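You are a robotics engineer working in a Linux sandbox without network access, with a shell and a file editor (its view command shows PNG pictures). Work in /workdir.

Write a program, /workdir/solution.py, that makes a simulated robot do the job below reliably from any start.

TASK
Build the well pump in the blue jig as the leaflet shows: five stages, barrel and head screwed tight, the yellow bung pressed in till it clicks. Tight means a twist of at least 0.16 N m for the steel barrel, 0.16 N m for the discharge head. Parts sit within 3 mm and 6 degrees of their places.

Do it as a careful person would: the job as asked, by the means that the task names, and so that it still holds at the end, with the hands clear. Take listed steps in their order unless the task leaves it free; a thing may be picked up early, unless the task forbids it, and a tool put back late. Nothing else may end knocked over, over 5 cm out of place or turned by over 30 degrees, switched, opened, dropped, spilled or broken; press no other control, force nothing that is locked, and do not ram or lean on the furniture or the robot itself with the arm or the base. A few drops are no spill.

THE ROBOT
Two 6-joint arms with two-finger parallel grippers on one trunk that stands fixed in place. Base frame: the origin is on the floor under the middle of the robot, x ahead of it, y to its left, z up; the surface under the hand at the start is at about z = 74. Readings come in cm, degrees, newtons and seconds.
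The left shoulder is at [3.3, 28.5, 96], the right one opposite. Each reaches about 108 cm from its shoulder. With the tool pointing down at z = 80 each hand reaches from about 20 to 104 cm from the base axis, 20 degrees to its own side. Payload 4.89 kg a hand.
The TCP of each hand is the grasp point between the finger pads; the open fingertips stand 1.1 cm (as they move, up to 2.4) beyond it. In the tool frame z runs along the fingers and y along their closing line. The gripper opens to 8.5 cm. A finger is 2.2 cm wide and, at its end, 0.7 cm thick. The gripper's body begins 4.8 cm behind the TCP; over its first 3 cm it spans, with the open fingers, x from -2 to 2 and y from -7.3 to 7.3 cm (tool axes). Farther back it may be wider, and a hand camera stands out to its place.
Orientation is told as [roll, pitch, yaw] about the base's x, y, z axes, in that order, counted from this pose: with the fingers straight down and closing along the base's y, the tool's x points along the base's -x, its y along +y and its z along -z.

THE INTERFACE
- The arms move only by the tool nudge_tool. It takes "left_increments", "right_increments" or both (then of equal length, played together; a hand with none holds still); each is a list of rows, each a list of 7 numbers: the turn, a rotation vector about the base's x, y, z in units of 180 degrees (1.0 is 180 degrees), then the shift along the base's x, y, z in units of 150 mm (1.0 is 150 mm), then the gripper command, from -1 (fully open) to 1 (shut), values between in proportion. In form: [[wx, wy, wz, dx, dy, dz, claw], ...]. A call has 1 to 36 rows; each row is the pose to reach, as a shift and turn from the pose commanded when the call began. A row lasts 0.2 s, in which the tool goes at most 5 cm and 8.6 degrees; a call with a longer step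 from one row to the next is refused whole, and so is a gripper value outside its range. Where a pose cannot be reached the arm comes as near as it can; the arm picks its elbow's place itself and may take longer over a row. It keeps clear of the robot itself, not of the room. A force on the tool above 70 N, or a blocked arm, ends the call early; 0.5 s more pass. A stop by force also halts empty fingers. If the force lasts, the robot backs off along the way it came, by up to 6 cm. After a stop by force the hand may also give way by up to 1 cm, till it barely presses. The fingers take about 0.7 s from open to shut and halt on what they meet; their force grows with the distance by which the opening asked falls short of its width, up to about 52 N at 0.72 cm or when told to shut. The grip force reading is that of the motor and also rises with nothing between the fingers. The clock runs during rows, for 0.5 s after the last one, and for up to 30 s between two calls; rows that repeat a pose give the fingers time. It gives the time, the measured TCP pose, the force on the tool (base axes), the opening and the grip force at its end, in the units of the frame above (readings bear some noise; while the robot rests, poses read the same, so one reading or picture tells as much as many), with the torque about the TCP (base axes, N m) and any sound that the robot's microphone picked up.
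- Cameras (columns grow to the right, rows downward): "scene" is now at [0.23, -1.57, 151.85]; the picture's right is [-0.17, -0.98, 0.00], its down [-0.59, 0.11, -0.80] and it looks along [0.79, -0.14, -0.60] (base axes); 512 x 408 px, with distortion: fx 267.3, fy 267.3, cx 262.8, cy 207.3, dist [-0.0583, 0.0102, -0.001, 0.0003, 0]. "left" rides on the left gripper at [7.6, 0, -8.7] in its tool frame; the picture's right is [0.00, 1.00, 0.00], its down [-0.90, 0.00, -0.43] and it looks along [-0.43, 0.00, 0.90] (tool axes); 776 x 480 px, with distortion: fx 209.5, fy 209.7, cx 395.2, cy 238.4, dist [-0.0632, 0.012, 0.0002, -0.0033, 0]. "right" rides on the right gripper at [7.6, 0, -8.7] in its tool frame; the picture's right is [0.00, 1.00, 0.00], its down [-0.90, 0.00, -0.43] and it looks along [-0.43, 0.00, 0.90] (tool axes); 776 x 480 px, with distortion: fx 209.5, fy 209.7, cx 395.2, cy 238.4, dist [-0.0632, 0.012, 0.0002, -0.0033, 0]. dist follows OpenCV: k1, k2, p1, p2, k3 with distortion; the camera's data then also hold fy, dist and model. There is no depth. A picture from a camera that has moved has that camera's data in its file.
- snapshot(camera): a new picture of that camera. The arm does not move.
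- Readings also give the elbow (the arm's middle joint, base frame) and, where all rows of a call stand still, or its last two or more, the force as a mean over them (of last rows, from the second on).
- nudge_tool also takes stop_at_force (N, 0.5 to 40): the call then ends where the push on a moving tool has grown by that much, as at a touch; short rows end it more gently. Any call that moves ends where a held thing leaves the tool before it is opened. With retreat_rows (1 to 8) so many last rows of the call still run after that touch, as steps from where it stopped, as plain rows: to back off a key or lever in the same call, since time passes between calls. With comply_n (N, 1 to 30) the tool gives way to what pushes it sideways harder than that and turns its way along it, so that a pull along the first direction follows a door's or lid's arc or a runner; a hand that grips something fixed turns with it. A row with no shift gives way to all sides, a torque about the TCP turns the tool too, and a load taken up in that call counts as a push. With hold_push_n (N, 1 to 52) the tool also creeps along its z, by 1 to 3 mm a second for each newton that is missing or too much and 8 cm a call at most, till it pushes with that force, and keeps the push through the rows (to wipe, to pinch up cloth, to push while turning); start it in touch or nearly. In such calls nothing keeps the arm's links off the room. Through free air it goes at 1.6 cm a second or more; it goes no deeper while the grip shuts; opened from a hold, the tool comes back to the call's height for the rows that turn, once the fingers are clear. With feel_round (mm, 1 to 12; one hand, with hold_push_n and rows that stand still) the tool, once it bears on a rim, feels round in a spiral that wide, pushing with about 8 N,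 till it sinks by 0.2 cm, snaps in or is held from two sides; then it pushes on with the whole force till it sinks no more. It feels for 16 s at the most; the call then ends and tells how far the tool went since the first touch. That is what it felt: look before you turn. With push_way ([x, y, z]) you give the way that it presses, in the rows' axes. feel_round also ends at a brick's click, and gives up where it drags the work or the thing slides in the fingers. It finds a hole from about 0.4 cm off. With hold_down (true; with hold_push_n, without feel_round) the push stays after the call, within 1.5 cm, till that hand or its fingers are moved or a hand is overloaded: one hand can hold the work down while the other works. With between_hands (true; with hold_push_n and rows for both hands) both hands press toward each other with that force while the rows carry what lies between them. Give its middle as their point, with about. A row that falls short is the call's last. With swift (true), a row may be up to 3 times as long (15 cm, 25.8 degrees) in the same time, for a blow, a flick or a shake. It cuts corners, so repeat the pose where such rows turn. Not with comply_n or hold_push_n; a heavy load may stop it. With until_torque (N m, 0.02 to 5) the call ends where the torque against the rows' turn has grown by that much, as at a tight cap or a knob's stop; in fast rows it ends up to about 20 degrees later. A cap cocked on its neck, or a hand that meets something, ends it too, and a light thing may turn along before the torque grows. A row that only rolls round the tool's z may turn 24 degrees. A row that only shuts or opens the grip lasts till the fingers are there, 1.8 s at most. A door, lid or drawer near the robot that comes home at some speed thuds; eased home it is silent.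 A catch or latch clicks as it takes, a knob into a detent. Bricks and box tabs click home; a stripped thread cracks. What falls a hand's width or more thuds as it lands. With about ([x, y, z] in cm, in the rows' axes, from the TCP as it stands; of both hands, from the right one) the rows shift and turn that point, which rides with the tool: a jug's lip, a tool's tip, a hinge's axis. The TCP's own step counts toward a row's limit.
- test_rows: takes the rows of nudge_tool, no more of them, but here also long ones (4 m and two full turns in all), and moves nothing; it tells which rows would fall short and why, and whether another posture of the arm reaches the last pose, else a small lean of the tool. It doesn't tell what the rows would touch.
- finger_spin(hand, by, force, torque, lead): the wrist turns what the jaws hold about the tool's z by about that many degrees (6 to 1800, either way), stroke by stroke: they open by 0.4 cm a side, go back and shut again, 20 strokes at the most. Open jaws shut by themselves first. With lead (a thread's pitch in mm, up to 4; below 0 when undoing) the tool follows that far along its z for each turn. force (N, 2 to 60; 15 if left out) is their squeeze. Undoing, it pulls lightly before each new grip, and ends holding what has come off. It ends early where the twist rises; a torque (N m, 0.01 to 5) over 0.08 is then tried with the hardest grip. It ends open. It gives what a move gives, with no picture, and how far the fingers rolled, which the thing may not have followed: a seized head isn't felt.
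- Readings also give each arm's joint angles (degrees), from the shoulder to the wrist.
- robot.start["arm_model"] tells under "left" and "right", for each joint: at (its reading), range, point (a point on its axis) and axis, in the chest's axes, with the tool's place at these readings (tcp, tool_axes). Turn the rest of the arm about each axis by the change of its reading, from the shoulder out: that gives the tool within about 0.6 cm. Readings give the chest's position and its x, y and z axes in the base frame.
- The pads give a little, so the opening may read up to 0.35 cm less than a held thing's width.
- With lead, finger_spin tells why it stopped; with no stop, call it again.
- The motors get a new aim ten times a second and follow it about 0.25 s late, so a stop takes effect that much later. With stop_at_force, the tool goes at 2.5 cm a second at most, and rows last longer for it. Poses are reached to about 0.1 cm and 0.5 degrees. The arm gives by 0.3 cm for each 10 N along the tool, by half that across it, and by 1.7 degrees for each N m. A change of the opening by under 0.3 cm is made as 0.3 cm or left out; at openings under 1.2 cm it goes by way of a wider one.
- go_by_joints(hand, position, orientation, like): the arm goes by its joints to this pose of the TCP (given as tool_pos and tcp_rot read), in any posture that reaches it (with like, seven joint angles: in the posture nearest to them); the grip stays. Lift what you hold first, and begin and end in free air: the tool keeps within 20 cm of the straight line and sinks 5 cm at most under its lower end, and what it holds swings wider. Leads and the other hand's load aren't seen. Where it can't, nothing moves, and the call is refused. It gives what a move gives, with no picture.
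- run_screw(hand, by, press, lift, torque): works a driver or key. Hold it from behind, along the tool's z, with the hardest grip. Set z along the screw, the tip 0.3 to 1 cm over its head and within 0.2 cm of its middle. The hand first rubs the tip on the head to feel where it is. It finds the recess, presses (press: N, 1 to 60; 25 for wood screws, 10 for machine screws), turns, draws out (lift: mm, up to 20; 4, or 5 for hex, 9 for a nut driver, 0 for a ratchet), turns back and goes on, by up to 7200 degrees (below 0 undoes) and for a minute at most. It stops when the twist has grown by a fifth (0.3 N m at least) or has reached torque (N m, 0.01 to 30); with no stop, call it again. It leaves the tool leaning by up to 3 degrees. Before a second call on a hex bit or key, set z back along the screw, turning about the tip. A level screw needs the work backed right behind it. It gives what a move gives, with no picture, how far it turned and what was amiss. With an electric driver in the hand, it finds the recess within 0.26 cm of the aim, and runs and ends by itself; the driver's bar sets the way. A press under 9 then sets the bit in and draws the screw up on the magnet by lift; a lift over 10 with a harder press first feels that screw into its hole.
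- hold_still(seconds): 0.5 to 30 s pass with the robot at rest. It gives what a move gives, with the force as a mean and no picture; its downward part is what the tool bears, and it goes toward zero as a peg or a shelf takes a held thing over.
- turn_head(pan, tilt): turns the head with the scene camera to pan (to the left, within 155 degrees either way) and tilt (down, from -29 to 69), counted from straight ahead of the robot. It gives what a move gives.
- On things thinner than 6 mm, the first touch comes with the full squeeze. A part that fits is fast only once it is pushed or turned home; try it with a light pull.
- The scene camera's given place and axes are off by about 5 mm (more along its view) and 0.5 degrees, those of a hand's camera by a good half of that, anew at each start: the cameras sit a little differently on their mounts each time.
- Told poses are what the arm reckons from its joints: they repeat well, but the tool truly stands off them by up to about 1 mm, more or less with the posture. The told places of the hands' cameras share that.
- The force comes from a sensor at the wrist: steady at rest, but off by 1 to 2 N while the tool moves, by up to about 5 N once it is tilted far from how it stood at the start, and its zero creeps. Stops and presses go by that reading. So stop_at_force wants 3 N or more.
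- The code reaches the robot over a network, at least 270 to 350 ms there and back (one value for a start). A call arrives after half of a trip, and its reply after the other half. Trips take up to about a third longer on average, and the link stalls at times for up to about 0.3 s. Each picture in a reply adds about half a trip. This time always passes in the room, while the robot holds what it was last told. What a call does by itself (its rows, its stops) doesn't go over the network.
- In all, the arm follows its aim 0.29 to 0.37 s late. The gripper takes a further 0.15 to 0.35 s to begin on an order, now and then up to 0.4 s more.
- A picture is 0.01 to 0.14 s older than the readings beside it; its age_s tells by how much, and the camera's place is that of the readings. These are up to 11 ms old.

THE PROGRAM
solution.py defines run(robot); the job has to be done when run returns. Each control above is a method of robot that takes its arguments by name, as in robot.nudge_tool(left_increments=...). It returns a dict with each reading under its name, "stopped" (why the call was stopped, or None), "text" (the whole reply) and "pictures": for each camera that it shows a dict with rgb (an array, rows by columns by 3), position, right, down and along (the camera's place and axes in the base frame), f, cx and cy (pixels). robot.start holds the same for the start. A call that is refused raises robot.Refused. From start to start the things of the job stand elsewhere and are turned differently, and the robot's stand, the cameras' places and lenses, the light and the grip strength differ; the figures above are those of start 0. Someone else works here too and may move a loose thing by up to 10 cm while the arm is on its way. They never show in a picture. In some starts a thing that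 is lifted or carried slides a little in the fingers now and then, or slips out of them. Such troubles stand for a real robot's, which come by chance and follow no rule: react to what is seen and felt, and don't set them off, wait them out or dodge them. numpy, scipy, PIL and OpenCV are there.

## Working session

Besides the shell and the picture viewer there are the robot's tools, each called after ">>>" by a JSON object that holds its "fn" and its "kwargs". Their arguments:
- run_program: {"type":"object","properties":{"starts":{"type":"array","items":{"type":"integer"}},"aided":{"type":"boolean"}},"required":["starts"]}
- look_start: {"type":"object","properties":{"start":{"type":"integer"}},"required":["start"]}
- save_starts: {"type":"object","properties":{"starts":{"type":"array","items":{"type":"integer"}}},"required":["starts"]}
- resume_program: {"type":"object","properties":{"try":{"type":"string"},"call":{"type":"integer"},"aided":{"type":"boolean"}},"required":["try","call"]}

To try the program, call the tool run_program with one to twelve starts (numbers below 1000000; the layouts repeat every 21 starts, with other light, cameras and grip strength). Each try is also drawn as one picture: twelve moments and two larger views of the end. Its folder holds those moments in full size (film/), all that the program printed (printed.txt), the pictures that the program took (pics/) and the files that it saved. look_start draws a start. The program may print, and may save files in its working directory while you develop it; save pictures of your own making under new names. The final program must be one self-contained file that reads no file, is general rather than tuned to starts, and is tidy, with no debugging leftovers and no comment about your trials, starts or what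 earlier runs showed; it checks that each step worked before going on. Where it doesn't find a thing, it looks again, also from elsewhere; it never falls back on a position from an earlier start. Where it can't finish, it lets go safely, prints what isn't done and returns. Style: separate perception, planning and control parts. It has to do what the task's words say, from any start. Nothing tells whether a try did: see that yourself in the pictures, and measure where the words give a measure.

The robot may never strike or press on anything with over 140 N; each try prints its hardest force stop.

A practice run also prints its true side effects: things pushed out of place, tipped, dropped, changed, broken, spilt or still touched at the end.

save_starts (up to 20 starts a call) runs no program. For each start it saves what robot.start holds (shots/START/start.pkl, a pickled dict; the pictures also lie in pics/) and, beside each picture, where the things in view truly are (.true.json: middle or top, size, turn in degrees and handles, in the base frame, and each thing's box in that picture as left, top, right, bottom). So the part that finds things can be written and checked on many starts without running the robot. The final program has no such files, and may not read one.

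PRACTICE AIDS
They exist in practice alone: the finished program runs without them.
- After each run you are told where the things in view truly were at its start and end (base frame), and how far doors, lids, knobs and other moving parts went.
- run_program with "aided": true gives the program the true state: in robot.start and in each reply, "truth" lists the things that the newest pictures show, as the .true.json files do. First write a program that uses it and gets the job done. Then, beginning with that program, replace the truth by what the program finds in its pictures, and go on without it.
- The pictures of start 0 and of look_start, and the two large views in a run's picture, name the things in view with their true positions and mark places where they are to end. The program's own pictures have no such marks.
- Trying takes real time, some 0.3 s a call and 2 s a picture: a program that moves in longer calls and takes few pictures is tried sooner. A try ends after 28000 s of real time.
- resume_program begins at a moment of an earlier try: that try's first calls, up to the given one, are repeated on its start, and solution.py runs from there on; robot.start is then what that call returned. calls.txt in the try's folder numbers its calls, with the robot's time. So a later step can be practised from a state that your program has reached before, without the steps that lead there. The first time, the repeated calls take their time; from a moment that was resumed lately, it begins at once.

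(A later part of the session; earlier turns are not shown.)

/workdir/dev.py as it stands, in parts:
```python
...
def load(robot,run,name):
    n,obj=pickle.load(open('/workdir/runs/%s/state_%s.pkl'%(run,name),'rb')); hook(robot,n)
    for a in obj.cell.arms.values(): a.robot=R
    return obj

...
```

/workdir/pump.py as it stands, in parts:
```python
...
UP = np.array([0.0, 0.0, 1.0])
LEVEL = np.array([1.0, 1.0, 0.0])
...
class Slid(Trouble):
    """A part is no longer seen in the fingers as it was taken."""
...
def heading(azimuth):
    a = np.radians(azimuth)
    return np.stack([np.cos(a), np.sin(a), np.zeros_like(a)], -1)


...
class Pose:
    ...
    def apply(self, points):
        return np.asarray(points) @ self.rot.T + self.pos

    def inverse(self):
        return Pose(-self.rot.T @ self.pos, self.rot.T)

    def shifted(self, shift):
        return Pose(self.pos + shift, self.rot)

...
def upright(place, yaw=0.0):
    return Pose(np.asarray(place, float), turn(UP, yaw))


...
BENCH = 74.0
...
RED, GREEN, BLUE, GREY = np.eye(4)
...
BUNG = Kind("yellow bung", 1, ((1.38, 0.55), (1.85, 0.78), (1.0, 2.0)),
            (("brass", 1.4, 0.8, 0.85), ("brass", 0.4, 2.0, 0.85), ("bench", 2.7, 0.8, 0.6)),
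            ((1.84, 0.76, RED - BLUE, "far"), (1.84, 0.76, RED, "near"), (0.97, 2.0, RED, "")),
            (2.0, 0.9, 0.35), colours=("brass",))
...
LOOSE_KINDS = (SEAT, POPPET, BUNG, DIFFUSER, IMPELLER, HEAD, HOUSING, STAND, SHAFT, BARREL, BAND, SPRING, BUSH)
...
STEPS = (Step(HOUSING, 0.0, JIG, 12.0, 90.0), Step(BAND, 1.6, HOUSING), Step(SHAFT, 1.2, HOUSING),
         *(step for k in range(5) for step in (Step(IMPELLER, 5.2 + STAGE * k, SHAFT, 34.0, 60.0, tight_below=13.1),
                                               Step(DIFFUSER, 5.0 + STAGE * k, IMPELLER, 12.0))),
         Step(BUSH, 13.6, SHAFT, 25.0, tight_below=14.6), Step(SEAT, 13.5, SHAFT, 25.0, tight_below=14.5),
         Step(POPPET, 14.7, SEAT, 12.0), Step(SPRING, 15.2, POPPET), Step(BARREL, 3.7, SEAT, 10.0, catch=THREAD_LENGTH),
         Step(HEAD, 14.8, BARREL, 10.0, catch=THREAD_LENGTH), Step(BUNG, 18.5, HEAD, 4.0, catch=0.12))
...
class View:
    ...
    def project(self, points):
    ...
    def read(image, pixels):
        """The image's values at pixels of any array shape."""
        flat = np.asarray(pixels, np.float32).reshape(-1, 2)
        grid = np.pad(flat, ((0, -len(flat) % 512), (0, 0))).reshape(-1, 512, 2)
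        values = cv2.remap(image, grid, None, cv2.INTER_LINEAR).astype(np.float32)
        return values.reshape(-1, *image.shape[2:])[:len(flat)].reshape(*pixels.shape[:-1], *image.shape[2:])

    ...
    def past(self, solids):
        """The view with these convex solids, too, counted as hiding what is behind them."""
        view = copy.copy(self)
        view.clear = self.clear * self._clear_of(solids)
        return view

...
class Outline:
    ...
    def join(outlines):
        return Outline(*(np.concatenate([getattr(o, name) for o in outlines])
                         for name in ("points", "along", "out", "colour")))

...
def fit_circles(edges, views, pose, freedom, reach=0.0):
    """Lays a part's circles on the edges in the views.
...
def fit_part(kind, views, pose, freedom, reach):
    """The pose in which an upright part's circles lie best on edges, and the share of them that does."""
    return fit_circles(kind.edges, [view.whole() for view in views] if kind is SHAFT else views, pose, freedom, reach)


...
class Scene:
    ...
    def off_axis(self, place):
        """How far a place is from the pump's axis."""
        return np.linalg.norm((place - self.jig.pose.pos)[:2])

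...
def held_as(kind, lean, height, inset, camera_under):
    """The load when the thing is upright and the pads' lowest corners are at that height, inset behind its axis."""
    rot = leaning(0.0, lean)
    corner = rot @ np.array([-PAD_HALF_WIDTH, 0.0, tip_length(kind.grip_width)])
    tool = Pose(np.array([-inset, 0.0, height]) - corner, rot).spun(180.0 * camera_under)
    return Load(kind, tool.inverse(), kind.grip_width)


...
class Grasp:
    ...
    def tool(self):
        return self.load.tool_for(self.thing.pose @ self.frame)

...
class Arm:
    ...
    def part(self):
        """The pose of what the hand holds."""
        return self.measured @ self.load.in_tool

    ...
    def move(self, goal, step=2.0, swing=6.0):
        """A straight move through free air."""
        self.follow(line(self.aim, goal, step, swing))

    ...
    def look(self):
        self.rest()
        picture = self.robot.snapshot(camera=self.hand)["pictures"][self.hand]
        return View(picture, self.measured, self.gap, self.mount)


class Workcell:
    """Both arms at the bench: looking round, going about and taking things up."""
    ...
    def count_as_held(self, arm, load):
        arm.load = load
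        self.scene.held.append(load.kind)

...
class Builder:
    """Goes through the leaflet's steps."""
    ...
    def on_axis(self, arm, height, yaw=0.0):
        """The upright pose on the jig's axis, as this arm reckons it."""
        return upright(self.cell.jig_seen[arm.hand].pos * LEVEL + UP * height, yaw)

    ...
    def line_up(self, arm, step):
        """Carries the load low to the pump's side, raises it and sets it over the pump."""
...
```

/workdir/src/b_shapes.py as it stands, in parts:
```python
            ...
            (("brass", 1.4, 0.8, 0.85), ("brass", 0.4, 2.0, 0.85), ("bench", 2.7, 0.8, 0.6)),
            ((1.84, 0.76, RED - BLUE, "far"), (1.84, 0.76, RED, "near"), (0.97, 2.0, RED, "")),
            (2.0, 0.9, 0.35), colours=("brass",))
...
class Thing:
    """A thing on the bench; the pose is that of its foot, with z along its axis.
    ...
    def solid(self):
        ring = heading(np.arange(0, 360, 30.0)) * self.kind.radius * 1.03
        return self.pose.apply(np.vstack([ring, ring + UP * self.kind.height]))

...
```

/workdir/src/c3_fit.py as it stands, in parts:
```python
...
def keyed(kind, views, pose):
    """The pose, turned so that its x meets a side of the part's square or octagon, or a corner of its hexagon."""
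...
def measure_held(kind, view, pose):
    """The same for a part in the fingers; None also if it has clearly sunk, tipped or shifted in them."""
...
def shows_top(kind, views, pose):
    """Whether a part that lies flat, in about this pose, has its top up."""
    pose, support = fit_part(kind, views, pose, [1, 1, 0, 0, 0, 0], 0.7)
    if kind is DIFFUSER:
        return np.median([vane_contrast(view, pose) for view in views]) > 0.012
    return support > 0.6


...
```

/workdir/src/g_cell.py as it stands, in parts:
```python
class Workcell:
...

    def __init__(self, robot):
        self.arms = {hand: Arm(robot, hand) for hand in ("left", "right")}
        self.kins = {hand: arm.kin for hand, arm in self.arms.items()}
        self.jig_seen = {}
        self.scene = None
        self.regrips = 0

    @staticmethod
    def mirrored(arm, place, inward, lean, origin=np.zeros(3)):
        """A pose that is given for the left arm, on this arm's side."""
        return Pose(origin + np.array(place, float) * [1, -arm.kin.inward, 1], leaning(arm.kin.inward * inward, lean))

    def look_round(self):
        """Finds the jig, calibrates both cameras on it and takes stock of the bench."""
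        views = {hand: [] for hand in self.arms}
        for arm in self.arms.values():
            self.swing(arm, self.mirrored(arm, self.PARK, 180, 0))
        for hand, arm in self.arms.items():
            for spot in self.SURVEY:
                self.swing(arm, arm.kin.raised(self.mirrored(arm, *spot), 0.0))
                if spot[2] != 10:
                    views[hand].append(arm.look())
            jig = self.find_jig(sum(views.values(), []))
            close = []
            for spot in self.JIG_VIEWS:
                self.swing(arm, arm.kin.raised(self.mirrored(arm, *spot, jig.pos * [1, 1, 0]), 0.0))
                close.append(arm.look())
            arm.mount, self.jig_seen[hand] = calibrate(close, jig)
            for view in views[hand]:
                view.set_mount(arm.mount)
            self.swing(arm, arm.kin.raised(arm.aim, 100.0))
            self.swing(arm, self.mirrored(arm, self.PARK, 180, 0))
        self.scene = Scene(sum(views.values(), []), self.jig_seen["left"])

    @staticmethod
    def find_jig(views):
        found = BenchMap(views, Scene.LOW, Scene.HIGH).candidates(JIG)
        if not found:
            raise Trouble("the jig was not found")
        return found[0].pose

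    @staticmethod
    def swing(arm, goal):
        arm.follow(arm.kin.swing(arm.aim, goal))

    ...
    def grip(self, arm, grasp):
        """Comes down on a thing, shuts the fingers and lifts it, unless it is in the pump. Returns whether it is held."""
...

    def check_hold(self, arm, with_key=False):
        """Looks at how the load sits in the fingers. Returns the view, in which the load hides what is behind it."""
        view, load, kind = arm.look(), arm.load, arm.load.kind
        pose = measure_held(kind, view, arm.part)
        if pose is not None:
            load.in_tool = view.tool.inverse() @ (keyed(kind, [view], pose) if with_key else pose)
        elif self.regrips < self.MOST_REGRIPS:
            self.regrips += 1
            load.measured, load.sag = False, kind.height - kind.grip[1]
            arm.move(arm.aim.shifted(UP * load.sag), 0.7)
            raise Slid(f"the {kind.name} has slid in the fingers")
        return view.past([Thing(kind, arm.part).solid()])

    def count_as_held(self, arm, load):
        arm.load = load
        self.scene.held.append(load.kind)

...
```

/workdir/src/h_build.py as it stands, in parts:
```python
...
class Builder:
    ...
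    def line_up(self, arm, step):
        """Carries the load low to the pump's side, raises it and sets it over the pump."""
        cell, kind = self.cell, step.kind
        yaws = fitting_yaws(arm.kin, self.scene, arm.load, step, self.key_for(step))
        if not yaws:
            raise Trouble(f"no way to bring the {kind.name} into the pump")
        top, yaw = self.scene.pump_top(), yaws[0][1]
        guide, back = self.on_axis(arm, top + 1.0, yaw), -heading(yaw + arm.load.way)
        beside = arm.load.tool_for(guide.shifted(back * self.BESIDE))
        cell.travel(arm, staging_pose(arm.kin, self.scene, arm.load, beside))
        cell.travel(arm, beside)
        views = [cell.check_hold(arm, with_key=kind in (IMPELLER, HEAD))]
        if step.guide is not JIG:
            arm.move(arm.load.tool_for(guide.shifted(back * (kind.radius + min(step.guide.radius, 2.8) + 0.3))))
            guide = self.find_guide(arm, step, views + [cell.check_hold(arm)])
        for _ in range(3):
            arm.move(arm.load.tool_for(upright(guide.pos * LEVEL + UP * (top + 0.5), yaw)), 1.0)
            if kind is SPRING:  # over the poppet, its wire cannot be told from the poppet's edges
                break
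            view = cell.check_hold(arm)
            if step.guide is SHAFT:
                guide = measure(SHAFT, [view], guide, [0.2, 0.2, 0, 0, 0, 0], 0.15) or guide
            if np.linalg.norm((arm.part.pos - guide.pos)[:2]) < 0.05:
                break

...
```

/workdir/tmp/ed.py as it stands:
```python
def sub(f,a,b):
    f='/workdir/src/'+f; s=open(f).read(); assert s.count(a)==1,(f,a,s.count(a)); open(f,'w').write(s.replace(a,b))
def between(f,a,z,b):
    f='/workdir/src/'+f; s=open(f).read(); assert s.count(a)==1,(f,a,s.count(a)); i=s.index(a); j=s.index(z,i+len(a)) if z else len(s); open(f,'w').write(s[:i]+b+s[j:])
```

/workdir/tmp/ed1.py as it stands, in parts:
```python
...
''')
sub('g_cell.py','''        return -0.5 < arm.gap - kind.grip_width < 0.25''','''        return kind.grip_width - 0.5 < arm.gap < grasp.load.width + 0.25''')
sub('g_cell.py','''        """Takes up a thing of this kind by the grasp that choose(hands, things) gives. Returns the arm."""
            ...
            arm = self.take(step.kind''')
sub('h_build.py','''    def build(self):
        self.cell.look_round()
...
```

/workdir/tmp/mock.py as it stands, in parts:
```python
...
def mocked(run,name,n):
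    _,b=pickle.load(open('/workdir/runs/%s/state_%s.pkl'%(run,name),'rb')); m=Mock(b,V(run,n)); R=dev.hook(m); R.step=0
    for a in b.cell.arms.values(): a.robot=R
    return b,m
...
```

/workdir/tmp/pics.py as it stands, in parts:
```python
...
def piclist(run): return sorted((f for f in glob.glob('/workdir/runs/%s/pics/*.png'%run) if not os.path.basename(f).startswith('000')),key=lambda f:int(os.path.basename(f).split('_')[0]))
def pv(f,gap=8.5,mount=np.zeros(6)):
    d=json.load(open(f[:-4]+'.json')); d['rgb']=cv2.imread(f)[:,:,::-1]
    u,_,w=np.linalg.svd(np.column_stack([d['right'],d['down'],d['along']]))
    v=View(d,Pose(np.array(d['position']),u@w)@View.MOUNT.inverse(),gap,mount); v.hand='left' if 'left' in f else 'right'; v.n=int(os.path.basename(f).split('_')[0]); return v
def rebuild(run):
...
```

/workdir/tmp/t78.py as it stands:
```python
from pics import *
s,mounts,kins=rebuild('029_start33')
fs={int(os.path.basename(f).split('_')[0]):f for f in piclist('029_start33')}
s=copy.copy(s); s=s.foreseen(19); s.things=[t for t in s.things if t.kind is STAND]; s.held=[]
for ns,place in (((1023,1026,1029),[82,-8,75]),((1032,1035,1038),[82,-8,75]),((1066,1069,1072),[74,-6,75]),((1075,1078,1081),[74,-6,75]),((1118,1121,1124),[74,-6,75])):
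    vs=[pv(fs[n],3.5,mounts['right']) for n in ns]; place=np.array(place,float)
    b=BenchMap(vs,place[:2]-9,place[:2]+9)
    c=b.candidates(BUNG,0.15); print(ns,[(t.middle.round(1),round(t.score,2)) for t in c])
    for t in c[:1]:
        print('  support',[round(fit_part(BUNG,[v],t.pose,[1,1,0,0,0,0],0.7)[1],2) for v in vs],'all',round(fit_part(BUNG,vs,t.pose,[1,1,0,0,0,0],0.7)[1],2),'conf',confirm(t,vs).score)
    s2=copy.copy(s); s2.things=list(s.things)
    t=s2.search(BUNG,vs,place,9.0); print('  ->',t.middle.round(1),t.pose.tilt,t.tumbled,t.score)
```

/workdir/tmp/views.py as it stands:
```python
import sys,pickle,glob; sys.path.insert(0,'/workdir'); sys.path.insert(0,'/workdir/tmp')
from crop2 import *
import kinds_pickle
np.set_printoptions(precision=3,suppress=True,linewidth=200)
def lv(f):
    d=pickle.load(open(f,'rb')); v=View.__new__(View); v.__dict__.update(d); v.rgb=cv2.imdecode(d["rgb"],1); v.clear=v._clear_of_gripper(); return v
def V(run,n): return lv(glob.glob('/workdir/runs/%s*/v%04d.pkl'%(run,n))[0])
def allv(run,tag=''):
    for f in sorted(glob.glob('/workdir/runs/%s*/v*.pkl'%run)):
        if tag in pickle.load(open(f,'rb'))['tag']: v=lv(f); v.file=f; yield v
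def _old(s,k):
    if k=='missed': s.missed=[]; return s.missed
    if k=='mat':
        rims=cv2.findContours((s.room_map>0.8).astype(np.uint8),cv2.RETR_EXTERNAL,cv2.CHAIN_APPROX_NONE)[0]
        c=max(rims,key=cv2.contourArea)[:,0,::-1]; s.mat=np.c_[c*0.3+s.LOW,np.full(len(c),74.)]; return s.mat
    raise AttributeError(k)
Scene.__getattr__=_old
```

```bash
cd /workdir/tmp; cat > t80.py <<'P'
from pics import *
from multiprocessing import Pool
def one(run):
    s,mounts,kins=rebuild(run); bung=[t for t in s.things if t.kind is BUNG][0]
    fs=piclist(run); out=[]
    for f in fs[26:][::-1][:70]:
        d=json.load(open(f[:-4]+'.json')); p=np.array(d['position'])
        if np.linalg.norm(p-bung.middle)<24 and np.linalg.norm((p-bung.middle)[:2])<8:
            h='left' if 'left' in f else 'right'; v=pv(f,3.5,mounts[h])
            pose,sup=fit_part(BUNG,[v],bung.pose,[1,1,0,0,0,0],0.7)
            if sup>0.4:
                r=[round(fit_circles(((1.84,0.76,RED-BLUE,"far"),(1.84,0.76,RED,"near"),(0.97,2.0,c,"")),[v],bung.pose,[1,1,0,0,0,0],0.7)[1],2) for c in (RED,GREEN,BLUE,RED+GREEN,RED+GREEN+BLUE)]
                rgb=[v.read(v.rgb,v.project(pose.apply(heading(np.arange(0,360,10.))*rr+UP*z))).mean(0).round() for rr,z in ((0.7,2.0),(1.5,0.78))]
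                out.append((v.n,r,rgb))
    return run,out[-2:]
with Pool(2) as p:
    for run,o in p.imap(one,['026_start%d'%k for k in (12,13,14,15,16,17,19,20)]+['029_start%d'%k for k in (32,33,39)]):
        for x in o: print(run,*x)
P
python3 t80.py
```

```text
026_start12 1038 [0.99, 1.0, 0.97, 1.0, 1.0] [array([249., 227.,  91.], dtype=float32), array([237., 209.,  77.], dtype=float32)]
026_start12 1035 [0.69, 1.0, 0.91, 1.0, 1.0] [array([254., 254., 119.], dtype=float32), array([253., 237., 103.], dtype=float32)]
026_start13 995 [0.99, 1.0, 1.0, 0.99, 0.99] [array([251., 223.,  87.], dtype=float32), array([239., 207.,  71.], dtype=float32)]
026_start13 992 [0.63, 0.99, 1.0, 0.97, 0.99] [array([255., 253., 117.], dtype=float32), array([255., 238., 102.], dtype=float32)]
026_start14 1003 [1.0, 1.0, 0.97, 1.0, 1.0] [array([243., 216.,  73.], dtype=float32), array([233., 200.,  61.], dtype=float32)]
026_start14 1000 [0.96, 1.0, 0.97, 1.0, 1.0] [array([238., 232.,  86.], dtype=float32), array([236., 213.,  74.], dtype=float32)]
026_start15 1152 [1.0, 1.0, 0.99, 1.0, 1.0] [array([212., 188.,  72.], dtype=float32), array([194., 165.,  56.], dtype=float32)]
026_start15 1149 [0.83, 0.99, 0.99, 0.99, 0.99] [array([254., 242., 106.], dtype=float32), array([250., 224.,  93.], dtype=float32)]
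026_start16 992 [0.88, 0.99, 0.95, 1.01, 0.99] [array([254., 252., 111.], dtype=float32), array([248., 233.,  91.], dtype=float32)]
026_start16 989 [0.65, 0.74, 0.96, 0.74, 0.96] [array([255., 254., 146.], dtype=float32), array([254., 251., 115.], dtype=float32)]
026_start17 1042 [0.97, 0.97, 0.97, 0.97, 0.97] [array([243., 214.,  89.], dtype=float32), array([227., 194.,  73.], dtype=float32)]
026_start17 1039 [0.65, 0.89, 0.97, 0.97, 0.99] [array([255., 254., 129.], dtype=float32), array([254., 245., 111.], dtype=float32)]
026_start19 983 [1.0, 1.0, 1.0, 1.0, 1.0] [array([229., 204.,  74.], dtype=float32), array([210., 178.,  58.], dtype=float32)]
026_start19 980 [0.97, 1.0, 0.94, 1.0, 1.0] [array([237., 217.,  87.], dtype=float32), array([225., 200.,  75.], dtype=float32)]
026_start20 978 [1.0, 1.0, 1.0, 1.0, 1.0] [array([222., 207.,  85.], dtype=float32), array([206., 185.,  68.], dtype=float32)]
026_start20 975 [0.82, 1.0, 1.0, 1.0, 1.0] [array([228., 228., 108.], dtype=float32), array([223., 209.,  90.], dtype=float32)]
029_start32 654 [0.5, 0.5, 0.5, 0.5, 0.5] [array([128., 109.,  33.], dtype=float32), array([122.,  99.,  32.], dtype=float32)]
029_start32 651 [1.02, 1.02, 1.0, 1.02, 1.02] [array([220., 201.,  61.], dtype=float32), array([203., 178.,  56.], dtype=float32)]
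029_start33 992 [0.93, 0.95, 0.89, 0.99, 0.99] [array([254., 229.,  84.], dtype=float32), array([246., 213.,  68.], dtype=float32)]
029_start33 989 [0.52, 0.99, 0.96, 0.99, 1.0] [array([254., 250., 108.], dtype=float32), array([254., 233.,  88.], dtype=float32)]
029_start39 1082 [0.99, 0.99, 0.97, 0.99, 0.99] [array([243., 221.,  93.], dtype=float32), array([224., 195.,  71.], dtype=float32)]
029_start39 1079 [0.71, 1.0, 0.81, 0.99, 0.97] [array([255., 250., 119.], dtype=float32), array([253., 233., 106.], dtype=float32)]
```

```bash
cd /workdir/tmp; grep -l "shows_top" *.py; grep -h "^SEARCH" ../runs/0[12]*/log.txt | grep -E "bung|poppet|seat|head|housing|impeller" | grep " r9 " | cut -c1-260 | tail -70
```

```text
pump_024.py
pump_027.py
SEARCH 371 impeller r9 0s [('impeller', [102.4, 29.8, 74.8], 0, -41, 0.95, 'S')] gone [] [([102.4, 29.9, 74.8], -65.0, 0, 74.0)]
SEARCH 682 valve poppet r9 0s [('valve poppet', [82.9, 3.9, 74.9], 0, 82, 0.97, 'S')] gone [] [([82.9, 4.0, 74.9], -172.0, 0, 74.0)]
SEARCH 1025 yellow bung r9 0s [('yellow bung', [91.2, -36.3, 75.0], 180, 94, 0.55, 'T')] gone [] []
SEARCH 665 valve poppet r9 0s [('valve poppet', [88.4, 15.8, 74.9], 0, 101, 0.98, 'S')] gone [] [([88.4, 15.8, 74.9], 118.0, 0, 74.0)]
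SEARCH 859 discharge head r9 1s [('discharge head', [96.1, -10.4, 76.1], 180, 53, 0.86, 'T')] gone [] []
SEARCH 894 discharge head r9 1s [('discharge head', [94.5, -18.4, 76.1], 180, 58, 0.85, 'T')] gone [] []
SEARCH 928 discharge head r9 1s [('discharge head', [93.4, -18.4, 76.1], 180, 80, 0.86, 'T')] gone [] []
SEARCH 962 discharge head r9 1s [('discharge head', [92.3, -20.2, 76.1], 180, 79, 0.85, 'T')] gone [] []
SEARCH 998 discharge head r9 1s [('discharge head', [91.0, -20.0, 76.1], 180, 66, 0.84, 'T')] gone [] []
SEARCH 1034 discharge head r9 1s [('discharge head', [89.6, -19.7, 76.1], 180, 78, 0.84, 'T')] gone [] []
SEARCH 1068 discharge head r9 1s [('discharge head', [87.2, -20.2, 76.1], 180, 73, 0.83, 'T')] gone [] []
SEARCH 183 suction housing r9 1s [] gone [] [([98.6, 6.4, 76.9], 61.0, 94, 73.4)]
SEARCH 456 impeller r9 0s [('impeller', [80.5, 8.8, 74.8], 0, -54, 0.93, 'S')] gone [] [([80.6, 8.8, 74.8], -13.0, 0, 74.0)]
SEARCH 125 suction housing r9 2s [] gone [] [([87.1, -15.8, 76.6], 7.0, 0, 74.0)]
SEARCH 494 impeller r9 0s [('impeller', [81.1, 29.6, 74.8], 0, -72, 0.96, 'S')] gone [] [([81.1, 29.6, 74.8], -158.0, 0, 74.0)]
SEARCH 133 suction housing r9 0s [('suction housing', [84.0, 9.9, 76.6], 0, -57, 0.95, 'S')] gone [] [([84.0, 9.8, 76.6], 1.0, 0, 74.0)]
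SEARCH 135 impeller r9 1s [('impeller', [74.0, 17.9, 74.8], 180, 80, 0.95, 'T')] gone [] [([74.0, 17.9, 74.8], 170.0, 180, 74.0)]
SEARCH 180 impeller r9 0s [('impeller', [73.9, 18.0, 74.8], 0, 138, 0.95, 'S')] gone [] [([74.0, 18.0, 74.8], -80.0, 0, 74.0)]
SEARCH 137 yellow bung r9 1s [('yellow bung', [69.9, -14.0, 75.0], 180, 94, 0.85, 'T')] gone [] []
SEARCH 176 yellow bung r9 1s [('yellow bung', [65.0, -17.6, 75.4], 125, 88, 0.89, 'T')] gone [] []
SEARCH 218 yellow bung r9 0s [('yellow bung', [64.7, -18.7, 75.0], 0, -143, 0.98, 'S')] gone [] []
SEARCH 135 discharge head r9 1s [('discharge head', [78.1, -16.1, 76.1], 180, 74, 0.84, 'T')] gone [] []
SEARCH 183 discharge head r9 0s [('discharge head', [78.0, -16.0, 76.1], 0, 49, 0.96, 'S')] gone [] []
SEARCH 284 suction housing r9 0s [('suction housing', [70.0, 18.0, 76.6], 0, -99, 0.98, 'S')] gone [] [([70.1, 18.0, 76.6], 95.0, 0, 74.0)]
SEARCH 137 valve seat r9 1s [('valve seat', [74.1, 0.1, 75.0], 180, 66, 0.93, 'T')] gone [] [([74.1, 0.1, 75.0], 136.0, 180, 74.0)]
SEARCH 185 valve seat r9 0s [('valve seat', [74.1, 0.1, 75.0], 0, -58, 1.0, 'S')] gone [] [([74.1, 0.1, 75.0], -68.0, 0, 74.0)]
SEARCH 295 discharge head r9 0s [('discharge head', [92.1, -10.0, 76.2], 0, -95, 0.96, 'S')] gone [] []
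SEARCH 137 valve poppet r9 1s [('valve poppet', [80.0, -26.2, 75.0], 180, 81, 0.88, 'T')] gone [] [([80.0, -25.9, 74.9], -94.0, 180, 74.0)]
SEARCH 181 valve poppet r9 0s [('valve poppet', [81.9, 47.9, 74.9], 0, 147, 0.99, 'S')] gone [] [([82.0, 47.9, 74.9], 70.0, 0, 74.0)]
SEARCH 285 impeller r9 0s [('impeller', [70.0, 28.0, 74.8], 0, -29, 0.95, 'S')] gone [] [([70.0, 28.0, 74.8], 13.0, 0, 74.0)]
SEARCH 177 yellow bung r9 1s [('yellow bung', [70.0, 0.2, 75.0], 180, 88, 0.96, 'T')] gone [] []
SEARCH 221 yellow bung r9 0s [('yellow bung', [70.1, 0.0, 75.0], 0, 87, 0.99, 'S')] gone [] []
SEARCH 177 discharge head r9 1s [('discharge head', [70.0, 22.0, 76.1], 180, 53, 0.84, 'T')] gone [] []
SEARCH 224 discharge head r9 0s [('discharge head', [69.9, 22.2, 76.2], 0, -140, 0.97, 'S')] gone [] []
SEARCH 287 yellow bung r9 0s [('yellow bung', [86.0, -46.0, 75.0], 0, 42, 0.92, 'S')] gone [] []
SEARCH 136 impeller r9 1s [('impeller', [70.0, 6.1, 74.8], 180, 58, 0.93, 'T')] gone [] [([70.0, 6.0, 74.8], 45.0, 180, 74.0)]
SEARCH 183 impeller r9 0s [('impeller', [70.0, 5.9, 74.8], 0, -58, 0.95, 'S')] gone [] [([70.0, 5.9, 74.8], 21.0, 0, 74.0)]
SEARCH 130 suction housing r9 0s [('suction housing', [82.1, 4.8, 76.6], 0, -122, 0.95, 'S')] gone [] [([82.2, 4.9, 76.6], -92.0, 0, 74.0)]
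SEARCH 493 impeller r9 0s [('impeller', [80.0, 4.6, 74.8], 0, 16, 0.85, 'S')] gone [] [([80.2, 4.7, 74.8], -176.0, 0, 74.0)]
SEARCH 759 valve seat r9 0s [('valve seat', [83.6, 9.9, 75.0], 0, 75, 0.9, 'S')] gone [] [([83.6, 9.9, 75.0], -43.0, 0, 74.0)]
SEARCH 1052 discharge head r9 1s [('discharge head', [88.8, -12.9, 76.1], 180, 50, 0.78, 'T')] gone [] []
SEARCH 1093 discharge head r9 0s [('discharge head', [74.0, 16.0, 76.2], 0, 56, 0.84, 'S')] gone [] []
SEARCH 582 impeller r9 0s [('impeller', [81.6, 11.6, 74.8], 0, -42, 0.95, 'S')] gone [] [([81.6, 11.8, 74.8], -5.0, 0, 74.0)]
SEARCH 766 valve poppet r9 1s [('valve poppet', [92.0, 19.3, 75.0], 180, 78, 0.87, 'T')] gone [] [([92.2, 19.2, 74.9], -100.0, 180, 74.0)]
SEARCH 813 valve poppet r9 0s [('valve poppet', [74.0, 15.9, 74.9], 0, -108, 0.98, 'S')] gone [] [([74.0, 16.0, 74.9], -40.0, 0, 74.0)]
SEARCH 125 suction housing r9 0s [('suction housing', [81.1, 15.3, 76.6], 0, -80, 0.97, 'S')] gone [] [([81.1, 15.4, 76.6], 3.0, 0, 74.0)]
```

```bash
cd /workdir; python3 - <<'P'
import sys; sys.path.insert(0,'tmp')
from ed import *
print(open('tmp/ed.py').read())
P
cd tmp; cat > t81.py <<'P'
# joint support of the top-up model in close searches of earlier runs
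from pics import *
import re
for log in sorted(glob.glob('/workdir/runs/0[12]*/log.txt')):
    d=os.path.dirname(log)
    for l in open(log):
        m=re.match(r"SEARCH (\d+) (.*?) r9 \S+ \[\('(.*?)', \[(.*?)\], (\d+)",l)
        if not m or m[2] not in ('impeller','valve poppet','yellow bung','discharge head','suction housing','valve seat') or m[5] not in('0','180'): continue
        kind=[k for k in LOOSE_KINDS if k.name==m[2]][0]; n=int(m[1])
        fs=[f for f in sorted(glob.glob(d+'/v*.pkl')) if int(f[-8:-4])<=n][-3:]
        if not fs: continue
        try: vs=[lv(f) for f in fs]
        except Exception as e: continue
        mid=np.array(eval(m[4])); pose=upright(mid*LEVEL+UP*BENCH)
        e=kind.edges
        if kind is BUNG: e=e[:2]+((0.97,2.0,RED+GREEN+BLUE,""),)
        p,s=fit_circles(e,vs,pose,[1,1,0,0,0,0],0.7)
        p2,s2=fit_circles(e,vs,pose.shifted(UP*0.8),[1,1,0.7,0,0,0],0.9)
        print(os.path.basename(d),n,m[2],m[5],'%.2f'%s,'free z %.2f %.2f'%(p2.pos[2]-74,s2))
P
python3 t81.py | sort -k3,4 -k5,5n
```

```text
def sub(f,a,b):
    f='/workdir/src/'+f; s=open(f).read(); assert s.count(a)==1,(f,a,s.count(a)); open(f,'w').write(s.replace(a,b))
def between(f,a,z,b):
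    f='/workdir/src/'+f; s=open(f).read(); assert s.count(a)==1,(f,a,s.count(a)); i=s.index(a); j=s.index(z,i+len(a)) if z else len(s); open(f,'w').write(s[:i]+b+s[j:])

022_start87 183 discharge head 0 0.68 free z 0.02 0.70
022_start88 295 discharge head 0 0.71 free z 0.09 0.72
022_start91 224 discharge head 0 0.73 free z 0.10 0.73
023_start108 1093 discharge head 0 0.73 free z 0.05 0.74
021_start65 1034 discharge head 180 0.15 free z 1.91 0.24
021_start65 1068 discharge head 180 0.16 free z 1.57 0.34
021_start65 859 discharge head 180 0.09 free z 1.56 0.29
021_start65 894 discharge head 180 0.12 free z 1.19 0.21
021_start65 928 discharge head 180 0.16 free z 1.56 0.30
021_start65 962 discharge head 180 0.14 free z 1.72 0.21
021_start65 998 discharge head 180 0.17 free z 1.56 0.32
022_start87 135 discharge head 180 0.13 free z 1.58 0.27
022_start91 177 discharge head 180 0.23 free z 1.59 0.34
023_start108 1052 discharge head 180 0.12 free z 1.45 0.34
023_start112 582 impeller 0 0.66 free z -0.16 0.80
023_start105 493 impeller 0 0.69 free z -0.02 0.70
021_start68 456 impeller 0 0.70 free z -0.14 0.79
022_start92 183 impeller 0 0.72 free z 0.03 0.71
022_start89 285 impeller 0 0.76 free z -0.12 0.80
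022_start85 180 impeller 0 0.79 free z 0.06 0.80
021_start63 371 impeller 0 0.81 free z -0.02 0.80
021_start70 494 impeller 0 0.83 free z -0.03 0.84
022_start92 136 impeller 180 0.16 free z 0.81 0.38
022_start85 135 impeller 180 0.28 free z 0.80 0.40
021_start72 133 suction housing 0 0.91 free z -0.11 0.97
022_start87 284 suction housing 0 0.99 free z -0.04 0.99
023_start105 130 suction housing 0 0.80 free z 0.01 0.79
023_start113 125 suction housing 0 0.89 free z -0.03 0.89
021_start63 682 valve poppet 0 0.82 free z 0.00 0.82
021_start64 665 valve poppet 0 0.84 free z -0.02 0.85
022_start89 181 valve poppet 0 0.83 free z -0.06 0.80
023_start112 813 valve poppet 0 0.79 free z -0.05 0.80
022_start89 137 valve poppet 180 0.41 free z -0.05 0.42
023_start112 766 valve poppet 180 0.22 free z -0.07 0.19
022_start88 185 valve seat 0 0.95 free z 0.03 0.96
023_start108 759 valve seat 0 0.99 free z -0.03 1.00
022_start88 137 valve seat 180 0.24 free z 0.86 0.47
022_start86 218 yellow bung 0 0.69 free z 0.13 0.76
022_start90 221 yellow bung 0 0.67 free z 0.18 0.87
022_start91 287 yellow bung 0 0.76 free z 0.08 0.81
021_start63 1025 yellow bung 180 0.40 free z 0.53 0.56
022_start86 137 yellow bung 180 0.29 free z 0.59 0.53
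022_start90 177 yellow bung 180 0.23 free z 0.62 0.57
```

```bash
cd /workdir; python3 - <<'P'
import sys; sys.path.insert(0,'tmp')
from ed import *
sub('b_shapes.py','(0.97, 2.0, RED, "")','(0.97, 2.0, RED + GREEN + BLUE, "")')
sub('c3_fit.py','    return support > 0.6\n','    return support > 0.53\n')
between('g_cell.py','    def check_hold(self','    def count_as_held','''    @staticmethod
    def measure_hold(arm, with_key):
        """Corrects the load's pose by a new view. Returns the view and whether it shows the load about as it was."""
        view, kind = arm.look(), arm.load.kind
        pose = measure_held(kind, view, arm.part)
        if pose is not None:
            arm.load.in_tool = view.tool.inverse() @ (keyed(kind, [view], pose) if with_key else pose)
        return view.past([Thing(kind, arm.part).solid()]), pose is not None

    def check_hold(self, arm, with_key=False, retreat=None):
        """Looks at how the load sits in the fingers; in doubt, again from the retreat, where the pump is not behind it.

        Returns the view, in which the load hides what is behind it.
        """
        view, sits = self.measure_hold(arm, with_key)
        if sits or self.regrips >= self.MOST_REGRIPS:
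            return view
        load, start = arm.load, arm.aim
        sag = load.kind.height - load.kind.grip[1]
        arm.move(start.shifted(UP * sag), 0.7)
        if retreat:
            arm.move(retreat.shifted(UP * sag))
            if self.measure_hold(arm, with_key)[1]:
                arm.move(start, 1.0)
                return view
        self.regrips += 1
        load.measured, load.sag = False, sag
        raise Slid(f"the {load.kind.name} has slid in the fingers")

''')
sub('h_build.py','views + [cell.check_hold(arm)])','views + [cell.check_hold(arm, retreat=beside)])')
sub('h_build.py','            view = cell.check_hold(arm)\n','            view = cell.check_hold(arm, retreat=beside)\n')
P
./build.sh; cat tmp/mock.py; cd tmp; python3 t78.py
```

```text
import sys,pickle,os; sys.path.insert(0,'/workdir/tmp'); os.chdir('/tmp')
from views import *
import dev
class Mock:
    class Refused(Exception): pass
    def __init__(s,b,view):
        s.b=b; s.pose={h:a.aim for h,a in b.cell.arms.items()}; s.r=dict(b.cell.arms['right'].reply); s.start=s.r; s.view=view; s.tot=0; s.rows=0; s.calls=0; s.width=4.5; s.limit=1e9
        s.r.update({k:v for k,v in b.cell.arms['left'].reply.items() if k.startswith('left')})
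    def nudge_tool(s,**kw):
        s.calls+=1; s.r=dict(s.r); s.r['stopped']=None; s.r['text']=''
        for h in ('left','right'):
            rows=kw.get(h+'_increments')
            if not rows: continue
            p0=s.pose[h]; prev=np.zeros(7); assert len(rows)<=36
            for r in rows:
                r=np.array(r); s.rows+=1
                assert np.linalg.norm(r[3:6]-prev[3:6])*15<=5 and np.linalg.norm(turn_vector(from_turn_vector(r[:3]*180)@from_turn_vector(prev[:3]*180).T))<=8.6,(r,prev)
                if r[6]>.99: s.tot-=(r[2]-prev[2])*180
                prev=r; s.pose[h]=Pose(p0.pos+r[3:6]*15,from_turn_vector(r[:3]*180)@p0.rot)
                if 'until_torque' in kw and s.tot>s.limit: s.r['stopped']='torque'; s.limit=s.tot; break
            s.r[h+'_finger_gap']=max((1-r[6])*4.25,s.width); s.r[h+'_torque']=[0,0,max(0,s.tot-s.limit)*.1]
            p=s.pose[h]; s.r[h+'_tool_pos']=p.pos; s.r[h+'_tcp_rot']=Rotation.from_matrix(p.rot@TOOL_DOWN.T).as_euler('xyz',degrees=True)
        return s.r
    def hold_still(s,seconds): return s.r
    def snapshot(s,camera):
        v=s.view; return {'text':'','pictures':{camera:dict(rgb=v.rgb,f=v.focal[0],fy=v.focal[1],cx=v.centre[0],cy=v.centre[1],dist=v.dist)}}
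def mocked(run,name,n):
    _,b=pickle.load(open('/workdir/runs/%s/state_%s.pkl'%(run,name),'rb')); m=Mock(b,V(run,n)); R=dev.hook(m); R.step=0
    for a in b.cell.arms.values(): a.robot=R
    return b,m
if __name__=='__main__':
    b,m=mocked('018_start0','head_down',1129); arm=b.cell.arms['right']; dev.watch(b); m.limit=1072
    b.line_up=lambda arm,step: arm.part.shifted(UP*2)
    b.lower=lambda *a: 0.0
    print(b.fit(arm,STEPS[18]),m.calls,m.rows,m.tot)
    b.finish()
    b,m=mocked('018_start0','head_down',1129); arm=b.cell.arms['right']
    print(b.work_in(arm,STEPS[3]))
    try: b.click_in(arm)
    except Trouble as e: print(e)
    print(b.after_drop(STEPS[16])); b.finish()
    b,m=mocked('018_start0','bung_over',1129); m.width=2; b.finish()
(1023, 1026, 1029) [(array([82., -8., 75.]), 0.96)]
  support [0.84, 0.87, 0.78] all 0.86 conf 0.9641451855831861
  -> [81.9 -8.  75. ] 0.0 False 0.9641451855831861
(1032, 1035, 1038) [(array([81.7, -8. , 75. ]), 0.97)]
  support [0.81, 0.76, 0.82] all 0.83 conf 0.9735952370804742
  -> [81.9 -7.9 75. ] 0.0 False 0.9735952370804742
(1066, 1069, 1072) [(array([74., -6., 75.]), 0.97)]
  support [0.81, 0.89, 0.83] all 0.91 conf 0.9723404068783994
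  -> [73.9 -6.  75. ] 0.0 False 0.9723404068783994
(1075, 1078, 1081) [(array([74., -6., 75.]), 0.98)]
  support [0.76, 0.82, 0.75] all 0.79 conf 0.9769035033436165
  -> [73.9 -6.  75. ] 0.0 False 0.9769035033436165
(1118, 1121, 1124) [(array([74., -6., 75.]), 0.98)]
  support [0.78, 0.82, 0.78] all 0.8 conf 0.9789154203340137
  -> [74.  -5.9 75. ] 0.0 False 0.9789154203340137
```

```bash
cd /workdir/tmp; cat > t82.py <<'P'
from mock import *
import pump
b,m=mocked('025_start31','b19',[int(f[-8:-4]) for f in sorted(glob.glob('/workdir/runs/025_start31/v*.pkl'))][-4]); m.width=2.0
arm=b.cell.arms['right']; 
b.cell.count_as_held(arm,held_as(BUNG,35.,0.9,0.35,False))
seq=iter([1,1,0,1,1,1,1,1]); G=Workcell.check_hold.__globals__
G['measure_held']=lambda k,v,p: p if next(seq) else None
Builder.find_guide=lambda s,a,st,v: s.on_axis(a,90.)
b.line_up(arm,STEPS[19]); print(arm.part.pos,m.calls)
seq=iter([1,1,0,0,1,1,1,1])
try: b.line_up(arm,STEPS[19])
except Slid as e: print(e,arm.part.pos,arm.load.sag)
P
python3 t82.py; cut -c1-110 /tmp/log.txt | tail -32
cat > t83.py <<'P'
from pics import *
from multiprocessing import Pool
def one(run):
    s,mounts,kins=rebuild(run); out=[]
    fs=piclist(run)
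    if run=='029_start33': fs=[f for f in fs if int(os.path.basename(f).split('_')[0])<=1012]+[None]*2
    load=held_as(BUNG,35.,0.9,0.35,False); in_tool=load.in_tool
    for f in fs[-8:-2]:
        h='left' if 'left' in f else 'right'; v=pv(f,2.0,mounts[h]); pose=v.tool@in_tool
        if v.tool.pos[2]<93: continue
        lev,sup=fit_part(BUNG,[v],pose,[.5,.5,0,0,0,0],0.4); free,fsup=fit_part(BUNG,[v],pose,[.5,.5,.5,8,8,0],0.8); ch=pose.inverse()@free
        out.append('%d off%.0f %s s%.2f f%.2f dz%.1f t%.0f'%(v.n,s.off_axis(pose.pos),(pose.inverse()@lev).pos[:2].round(2),sup,fsup,ch.pos[2],ch.tilt))
    return run,out
with Pool(2) as p:
    for run,o in p.imap(one,['026_start%d'%k for k in (12,13,14,15,16,17,19,20)]+['029_start%d'%k for k in (32,33,39)]): print(run,' | '.join(o))
P
python3 t83.py
```

```text
[86.02  4.88 94.6 ] 9
the yellow bung has slid in the fingers [82.66 -4.54 96.2 ] 1.1
1 t1412 l travel/park/go n15 tcp [55. 48. 98.] az -50 off [0. 0. 0.] F [ 0.3  1.1 -1.4] T [0. 0. 0.] gap 6.0 0
3 t1412 r line_up/travel/go n39 part [82.66 -4.54 78.1 ] az 70 off [ 0. -0.  0.] F [-0.3  1.4 -0.3] T [0. 0. 0
4 t1412 r line_up/travel/go n5 part [82.66 -4.54 95.1 ] az 70 off [ 0. -0.  0.] F [-0.3  1.4 -0.3] T [0. 0. 0.
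6 LOOK r line_up/check_hold/measure_hold F [-0.3  1.4 -0.3] T [0. 0. 0.] gap 8.5
7 t1412 r line_up/move n3 part [84.36  0.22 95.1 ] az 70 off [0. 0. 0.] F [-0.3  1.4 -0.3] T [0. 0. 0.] gap 8.
9 LOOK r line_up/check_hold/measure_hold F [-0.3  1.4 -0.3] T [0. 0. 0.] gap 8.5
10 t1412 r line_up/move n5 part [86.02  4.88 94.6 ] az 70 off [0. 0. 0.] F [-0.3  1.4 -0.3] T [0. 0. 0.] gap 8
12 LOOK r line_up/check_hold/measure_hold F [-0.3  1.4 -0.3] T [0. 0. 0.] gap 8.5
13 t1412 r line_up/check_hold/move n2 part [86.02  4.88 95.7 ] az 70 off [0. 0. 0.] F [-0.3  1.4 -0.3] T [0. 0
14 t1412 r line_up/check_hold/move n6 part [82.66 -4.54 96.2 ] az 70 off [0. 0. 0.] F [-0.3  1.4 -0.3] T [0. 0
16 LOOK r line_up/check_hold/measure_hold F [-0.3  1.4 -0.3] T [0. 0. 0.] gap 8.5
17 t1412 r line_up/check_hold/move n11 part [86.02  4.88 94.6 ] az 70 off [0. 0. 0.] F [-0.3  1.4 -0.3] T [0. 
18 t1412 r line_up/travel/go n17 part [82.66 -4.54 78.1 ] az 70 off [0. 0. 0.] F [-0.3  1.4 -0.3] T [0. 0. 0.]
19 t1412 r line_up/travel/go n5 part [82.66 -4.54 95.1 ] az 70 off [0. 0. 0.] F [-0.3  1.4 -0.3] T [0. 0. 0.] 
21 LOOK r line_up/check_hold/measure_hold F [-0.3  1.4 -0.3] T [0. 0. 0.] gap 8.5
22 t1412 r line_up/move n3 part [84.36  0.22 95.1 ] az 70 off [0. 0. 0.] F [-0.3  1.4 -0.3] T [0. 0. 0.] gap 8
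24 LOOK r line_up/check_hold/measure_hold F [-0.3  1.4 -0.3] T [0. 0. 0.] gap 8.5
25 t1412 r line_up/move n5 part [86.02  4.88 94.6 ] az 70 off [0. 0. 0.] F [-0.3  1.4 -0.3] T [0. 0. 0.] gap 8
27 LOOK r line_up/check_hold/measure_hold F [-0.3  1.4 -0.3] T [0. 0. 0.] gap 8.5
28 t1412 r line_up/check_hold/move n2 part [86.02  4.88 95.7 ] az 70 off [0. 0. 0.] F [-0.3  1.4 -0.3] T [0. 0
29 t1412 r line_up/check_hold/move n6 part [82.66 -4.54 96.2 ] az 70 off [0. 0. 0.] F [-0.3  1.4 -0.3] T [0. 0
31 LOOK r line_up/check_hold/measure_hold F [-0.3  1.4 -0.3] T [0. 0. 0.] gap 8.5
026_start12 1049 off10 [0.07 0.06] s0.94 f1.00 dz-0.3 t2 | 1052 off5 [0.08 0.08] s0.75 f1.00 dz-0.3 t1 | 1055 off0 [0.02 0.03] s0.54 f0.94 dz-0.3 t1 | 1058 off0 [0.06 0.06] s0.82 f0.97 dz-0.4 t1 | 1061 off0 [0.06 0.05] s0.89 f0.97 dz-0.3 t0
026_start13 1007 off10 [-0.03 -0.02] s0.86 f1.00 dz-0.3 t1 | 1010 off5 [-0.04 -0.  ] s1.00 f1.00 dz-0.3 t1 | 1013 off0 [-0.04  0.01] s0.88 f1.00 dz-0.4 t1
026_start14 1014 off10 [ 0.17 -0.06] s0.75 f0.92 dz-0.4 t0 | 1017 off5 [ 0.18 -0.03] s0.64 f0.94 dz-0.4 t0 | 1020 off0 [ 0.18 -0.03] s0.77 f0.91 dz-0.4 t0 | 1023 off0 [ 0.18 -0.02] s0.80 f0.94 dz-0.4 t0
026_start15 1163 off10 [-0.04 -0.  ] s0.62 f0.97 dz-0.3 t1 | 1166 off5 [-0.05  0.01] s0.91 f1.00 dz-0.3 t0 | 1169 off0 [-0.06 -0.  ] s0.82 f1.00 dz-0.3 t1 | 1172 off0 [-0.07 -0.02] s0.85 f0.86 dz-0.3 t0
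026_start16 1003 off10 [0.05 0.03] s0.72 f0.97 dz-0.4 t1 | 1006 off5 [0.06 0.05] s0.69 f0.95 dz-0.3 t1 | 1009 off0 [0.03 0.04] s0.94 f0.95 dz-0.3 t0 | 1012 off0 [0.03 0.03] s0.92 f0.97 dz-0.4 t1 | 1015 off0 [0.03 0.03] s0.86 f0.92 dz-0.4 t0
026_start17 1054 off10 [ 0.14 -0.02] s0.74 f0.97 dz-0.3 t1 | 1057 off5 [ 0.15 -0.03] s0.71 f0.97 dz-0.3 t1 | 1060 off0 [ 0.12 -0.01] s0.94 f1.00 dz-0.3 t1
026_start19 994 off10 [0.11 0.01] s0.88 f0.95 dz-0.3 t3 | 997 off5 [0.1  0.02] s0.91 f0.95 dz-0.3 t2 | 1000 off0 [0.1  0.05] s0.68 f0.92 dz-0.4 t2
026_start20 989 off10 [0.05 0.02] s0.76 f0.97 dz-0.3 t1 | 992 off5 [0.04 0.04] s0.92 f0.97 dz-0.2 t1 | 995 off0 [-0.    0.04] s0.61 f0.92 dz-0.3 t1 | 998 off0 [0.03 0.03] s0.84 f0.97 dz-0.3 t1 | 1001 off0 [0.04 0.04] s0.86 f1.00 dz-0.3 t1
029_start32 1083 off10 [0.07 0.01] s0.97 f1.00 dz-0.3 t1 | 1086 off5 [0.06 0.02] s0.97 f1.00 dz-0.3 t0 | 1089 off0 [0.04 0.01] s0.64 f0.97 dz-0.3 t1
029_start33 1003 off10 [ 0.01 -0.02] s0.70 f0.97 dz-0.4 t1 | 1006 off5 [ 0.02 -0.03] s0.67 f0.94 dz-0.5 t0 | 1009 off0 [ 0.01 -0.03] s0.73 f0.97 dz-0.4 t0 | 1012 off0 [ 0.02 -0.02] s0.78 f1.00 dz-0.5 t1
029_start39 1094 off10 [-0.01 -0.  ] s0.91 f0.94 dz-0.3 t1 | 1097 off5 [-0.01  0.01] s0.94 f1.00 dz-0.3 t1 | 1100 off0 [-0.03 -0.02] s0.88 f0.97 dz-0.3 t1 | 1103 off0 [-0.01 -0.  ] s0.74 f1.00 dz-0.4 t1
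```

```bash
cd /workdir/tmp; cat > t84.py <<'P'
from pics import *
from multiprocessing import Pool
import collections
def one(d):
    out=[]
    for f in sorted(glob.glob(d+'/v*.pkl')):
        try: raw=pickle.load(open(f,'rb'))
        except Exception: continue
        if not raw.get('load') or 'check_hold' not in raw['tag']: continue
        v=lv(f); kind=[k for k in LOOSE_KINDS if k.name==v.load.kind.name][0]; pose=v.tool@v.load.in_tool
        lev,sup=fit_part(kind,[v],pose,[.5,.5,0,0,0,0],0.4); free,fsup=fit_part(kind,[v],pose,[.5,.5,.5,8,8,0],0.8); ch=pose.inverse()@free
        out.append((kind.name,os.path.basename(d),v.n,sup,fsup,ch.pos[2],ch.tilt,np.linalg.norm(lev.pos-pose.pos),v.tag,measure_held(kind,v,pose) is None))
    return out
if __name__=='__main__':
    with Pool(2) as p: R=sum(p.map(one,sorted(glob.glob('/workdir/runs/02[35]_*')+glob.glob('/workdir/runs/021_*'))),[])
    pickle.dump(R,open('held.pkl','wb'))
    for k in LOOSE_KINDS:
        r=[x for x in R if x[0]==k.name]
        if not r: continue
        a=np.array([x[3:8] for x in r]); pc=lambda c: np.percentile(a[:,c],[2,10,50,90,98]).round(2)
        print(k.name,len(r),'none',sum(x[9] for x in r),'\n   sup',pc(0),'fsup',pc(1),'dz',pc(2),'tilt',pc(3).round(1),'move',pc(4))
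P
time python3 t84.py
```

```text
valve seat 47 none 0 
   sup [0.76 0.81 0.89 0.99 0.99] fsup [0.79 0.81 0.88 0.99 1.  ] dz [-0.05 -0.02  0.06  0.13  0.14] tilt [0.3 0.5 0.8 1.3 1.6] move [0.   0.   0.01 0.03 0.09]
valve poppet 53 none 0 
   sup [0.78 0.87 0.98 1.   1.02] fsup [0.9  0.93 1.   1.   1.02] dz [-0.1  -0.05  0.04  0.12  0.18] tilt [0.1 0.3 0.6 1.2 1.7] move [0.   0.   0.01 0.04 0.09]
yellow bung 29 none 0 
   sup [0.6  0.66 0.88 0.97 0.98] fsup [0.75 0.83 0.94 1.   1.  ] dz [-0.33 -0.29 -0.2  -0.06 -0.03] tilt [0.1 0.2 0.5 1.1 1.6] move [0.   0.01 0.02 0.07 0.15]
diffuser 341 none 0 
   sup [0.48 0.53 0.77 0.96 1.01] fsup [0.53 0.54 0.82 0.97 1.  ] dz [-0.16 -0.13 -0.08 -0.03  0.01] tilt [0.3 0.4 1.1 2.4 3.1] move [0.   0.   0.01 0.05 0.1 ]
impeller 359 none 0 
   sup [0.93 0.96 0.99 1.   1.01] fsup [0.93 0.96 0.99 1.   1.01] dz [-0.14 -0.09 -0.03  0.04  0.07] tilt [0.  0.1 0.3 0.6 0.8] move [0.   0.   0.   0.04 0.08]
discharge head 31 none 0 
   sup [0.73 0.87 0.96 1.   1.01] fsup [0.87 0.89 0.97 1.   1.  ] dz [0.02 0.08 0.15 0.18 0.21] tilt [0.1 0.1 0.2 0.6 1. ] move [0.   0.   0.01 0.04 0.06]
suction housing 77 none 0 
   sup [0.66 0.71 0.93 0.99 1.01] fsup [0.86 0.92 0.97 1.   1.01] dz [-0.08 -0.07 -0.01  0.09  0.12] tilt [0.2 0.5 0.8 1.1 1.3] move [0.   0.   0.   0.06 0.1 ]
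pump shaft 84 none 0 
   sup [1. 1. 1. 1. 1.] fsup [1. 1. 1. 1. 1.] dz [-0.17 -0.15 -0.07  0.02  0.04] tilt [0.  0.  0.  0.2 0.5] move [0.   0.   0.   0.04 0.12]
steel barrel 79 none 7 
   sup [0.12 0.53 0.64 0.94 1.  ] fsup [0.19 0.58 0.88 1.   1.  ] dz [-0.5  -0.07  0.03  0.09  0.1 ] tilt [0.  0.1 0.3 0.9 1.9] move [0.   0.   0.   0.08 0.15]
strainer band 100 none 0 
   sup [0.62 0.66 0.79 0.93 1.  ] fsup [0.69 0.7  0.86 0.98 1.  ] dz [-0.09 -0.07 -0.02  0.03  0.07] tilt [0.4 0.6 1.7 2.5 2.9] move [0.   0.   0.   0.04 0.06]
valve spring 52 none 4 
   sup [0.38 0.56 0.68 0.79 0.86] fsup [0.62 0.68 0.78 0.87 0.9 ] dz [-0.2  -0.09  0.08  0.34  0.48] tilt [0.5 0.8 1.7 3.6 6.2] move [0.01 0.01 0.04 0.13 0.21]
bronze bush 50 none 0 
   sup [0.69 0.77 0.85 1.02 1.02] fsup [0.66 0.72 0.87 1.02 1.04] dz [-0.29 -0.2  -0.01  0.24  0.34] tilt [0.  0.1 0.3 0.8 1.5] move [0.   0.   0.01 0.06 0.1 ]
real	1m11.414s
user	1m54.241s
sys	0m3.320s
```

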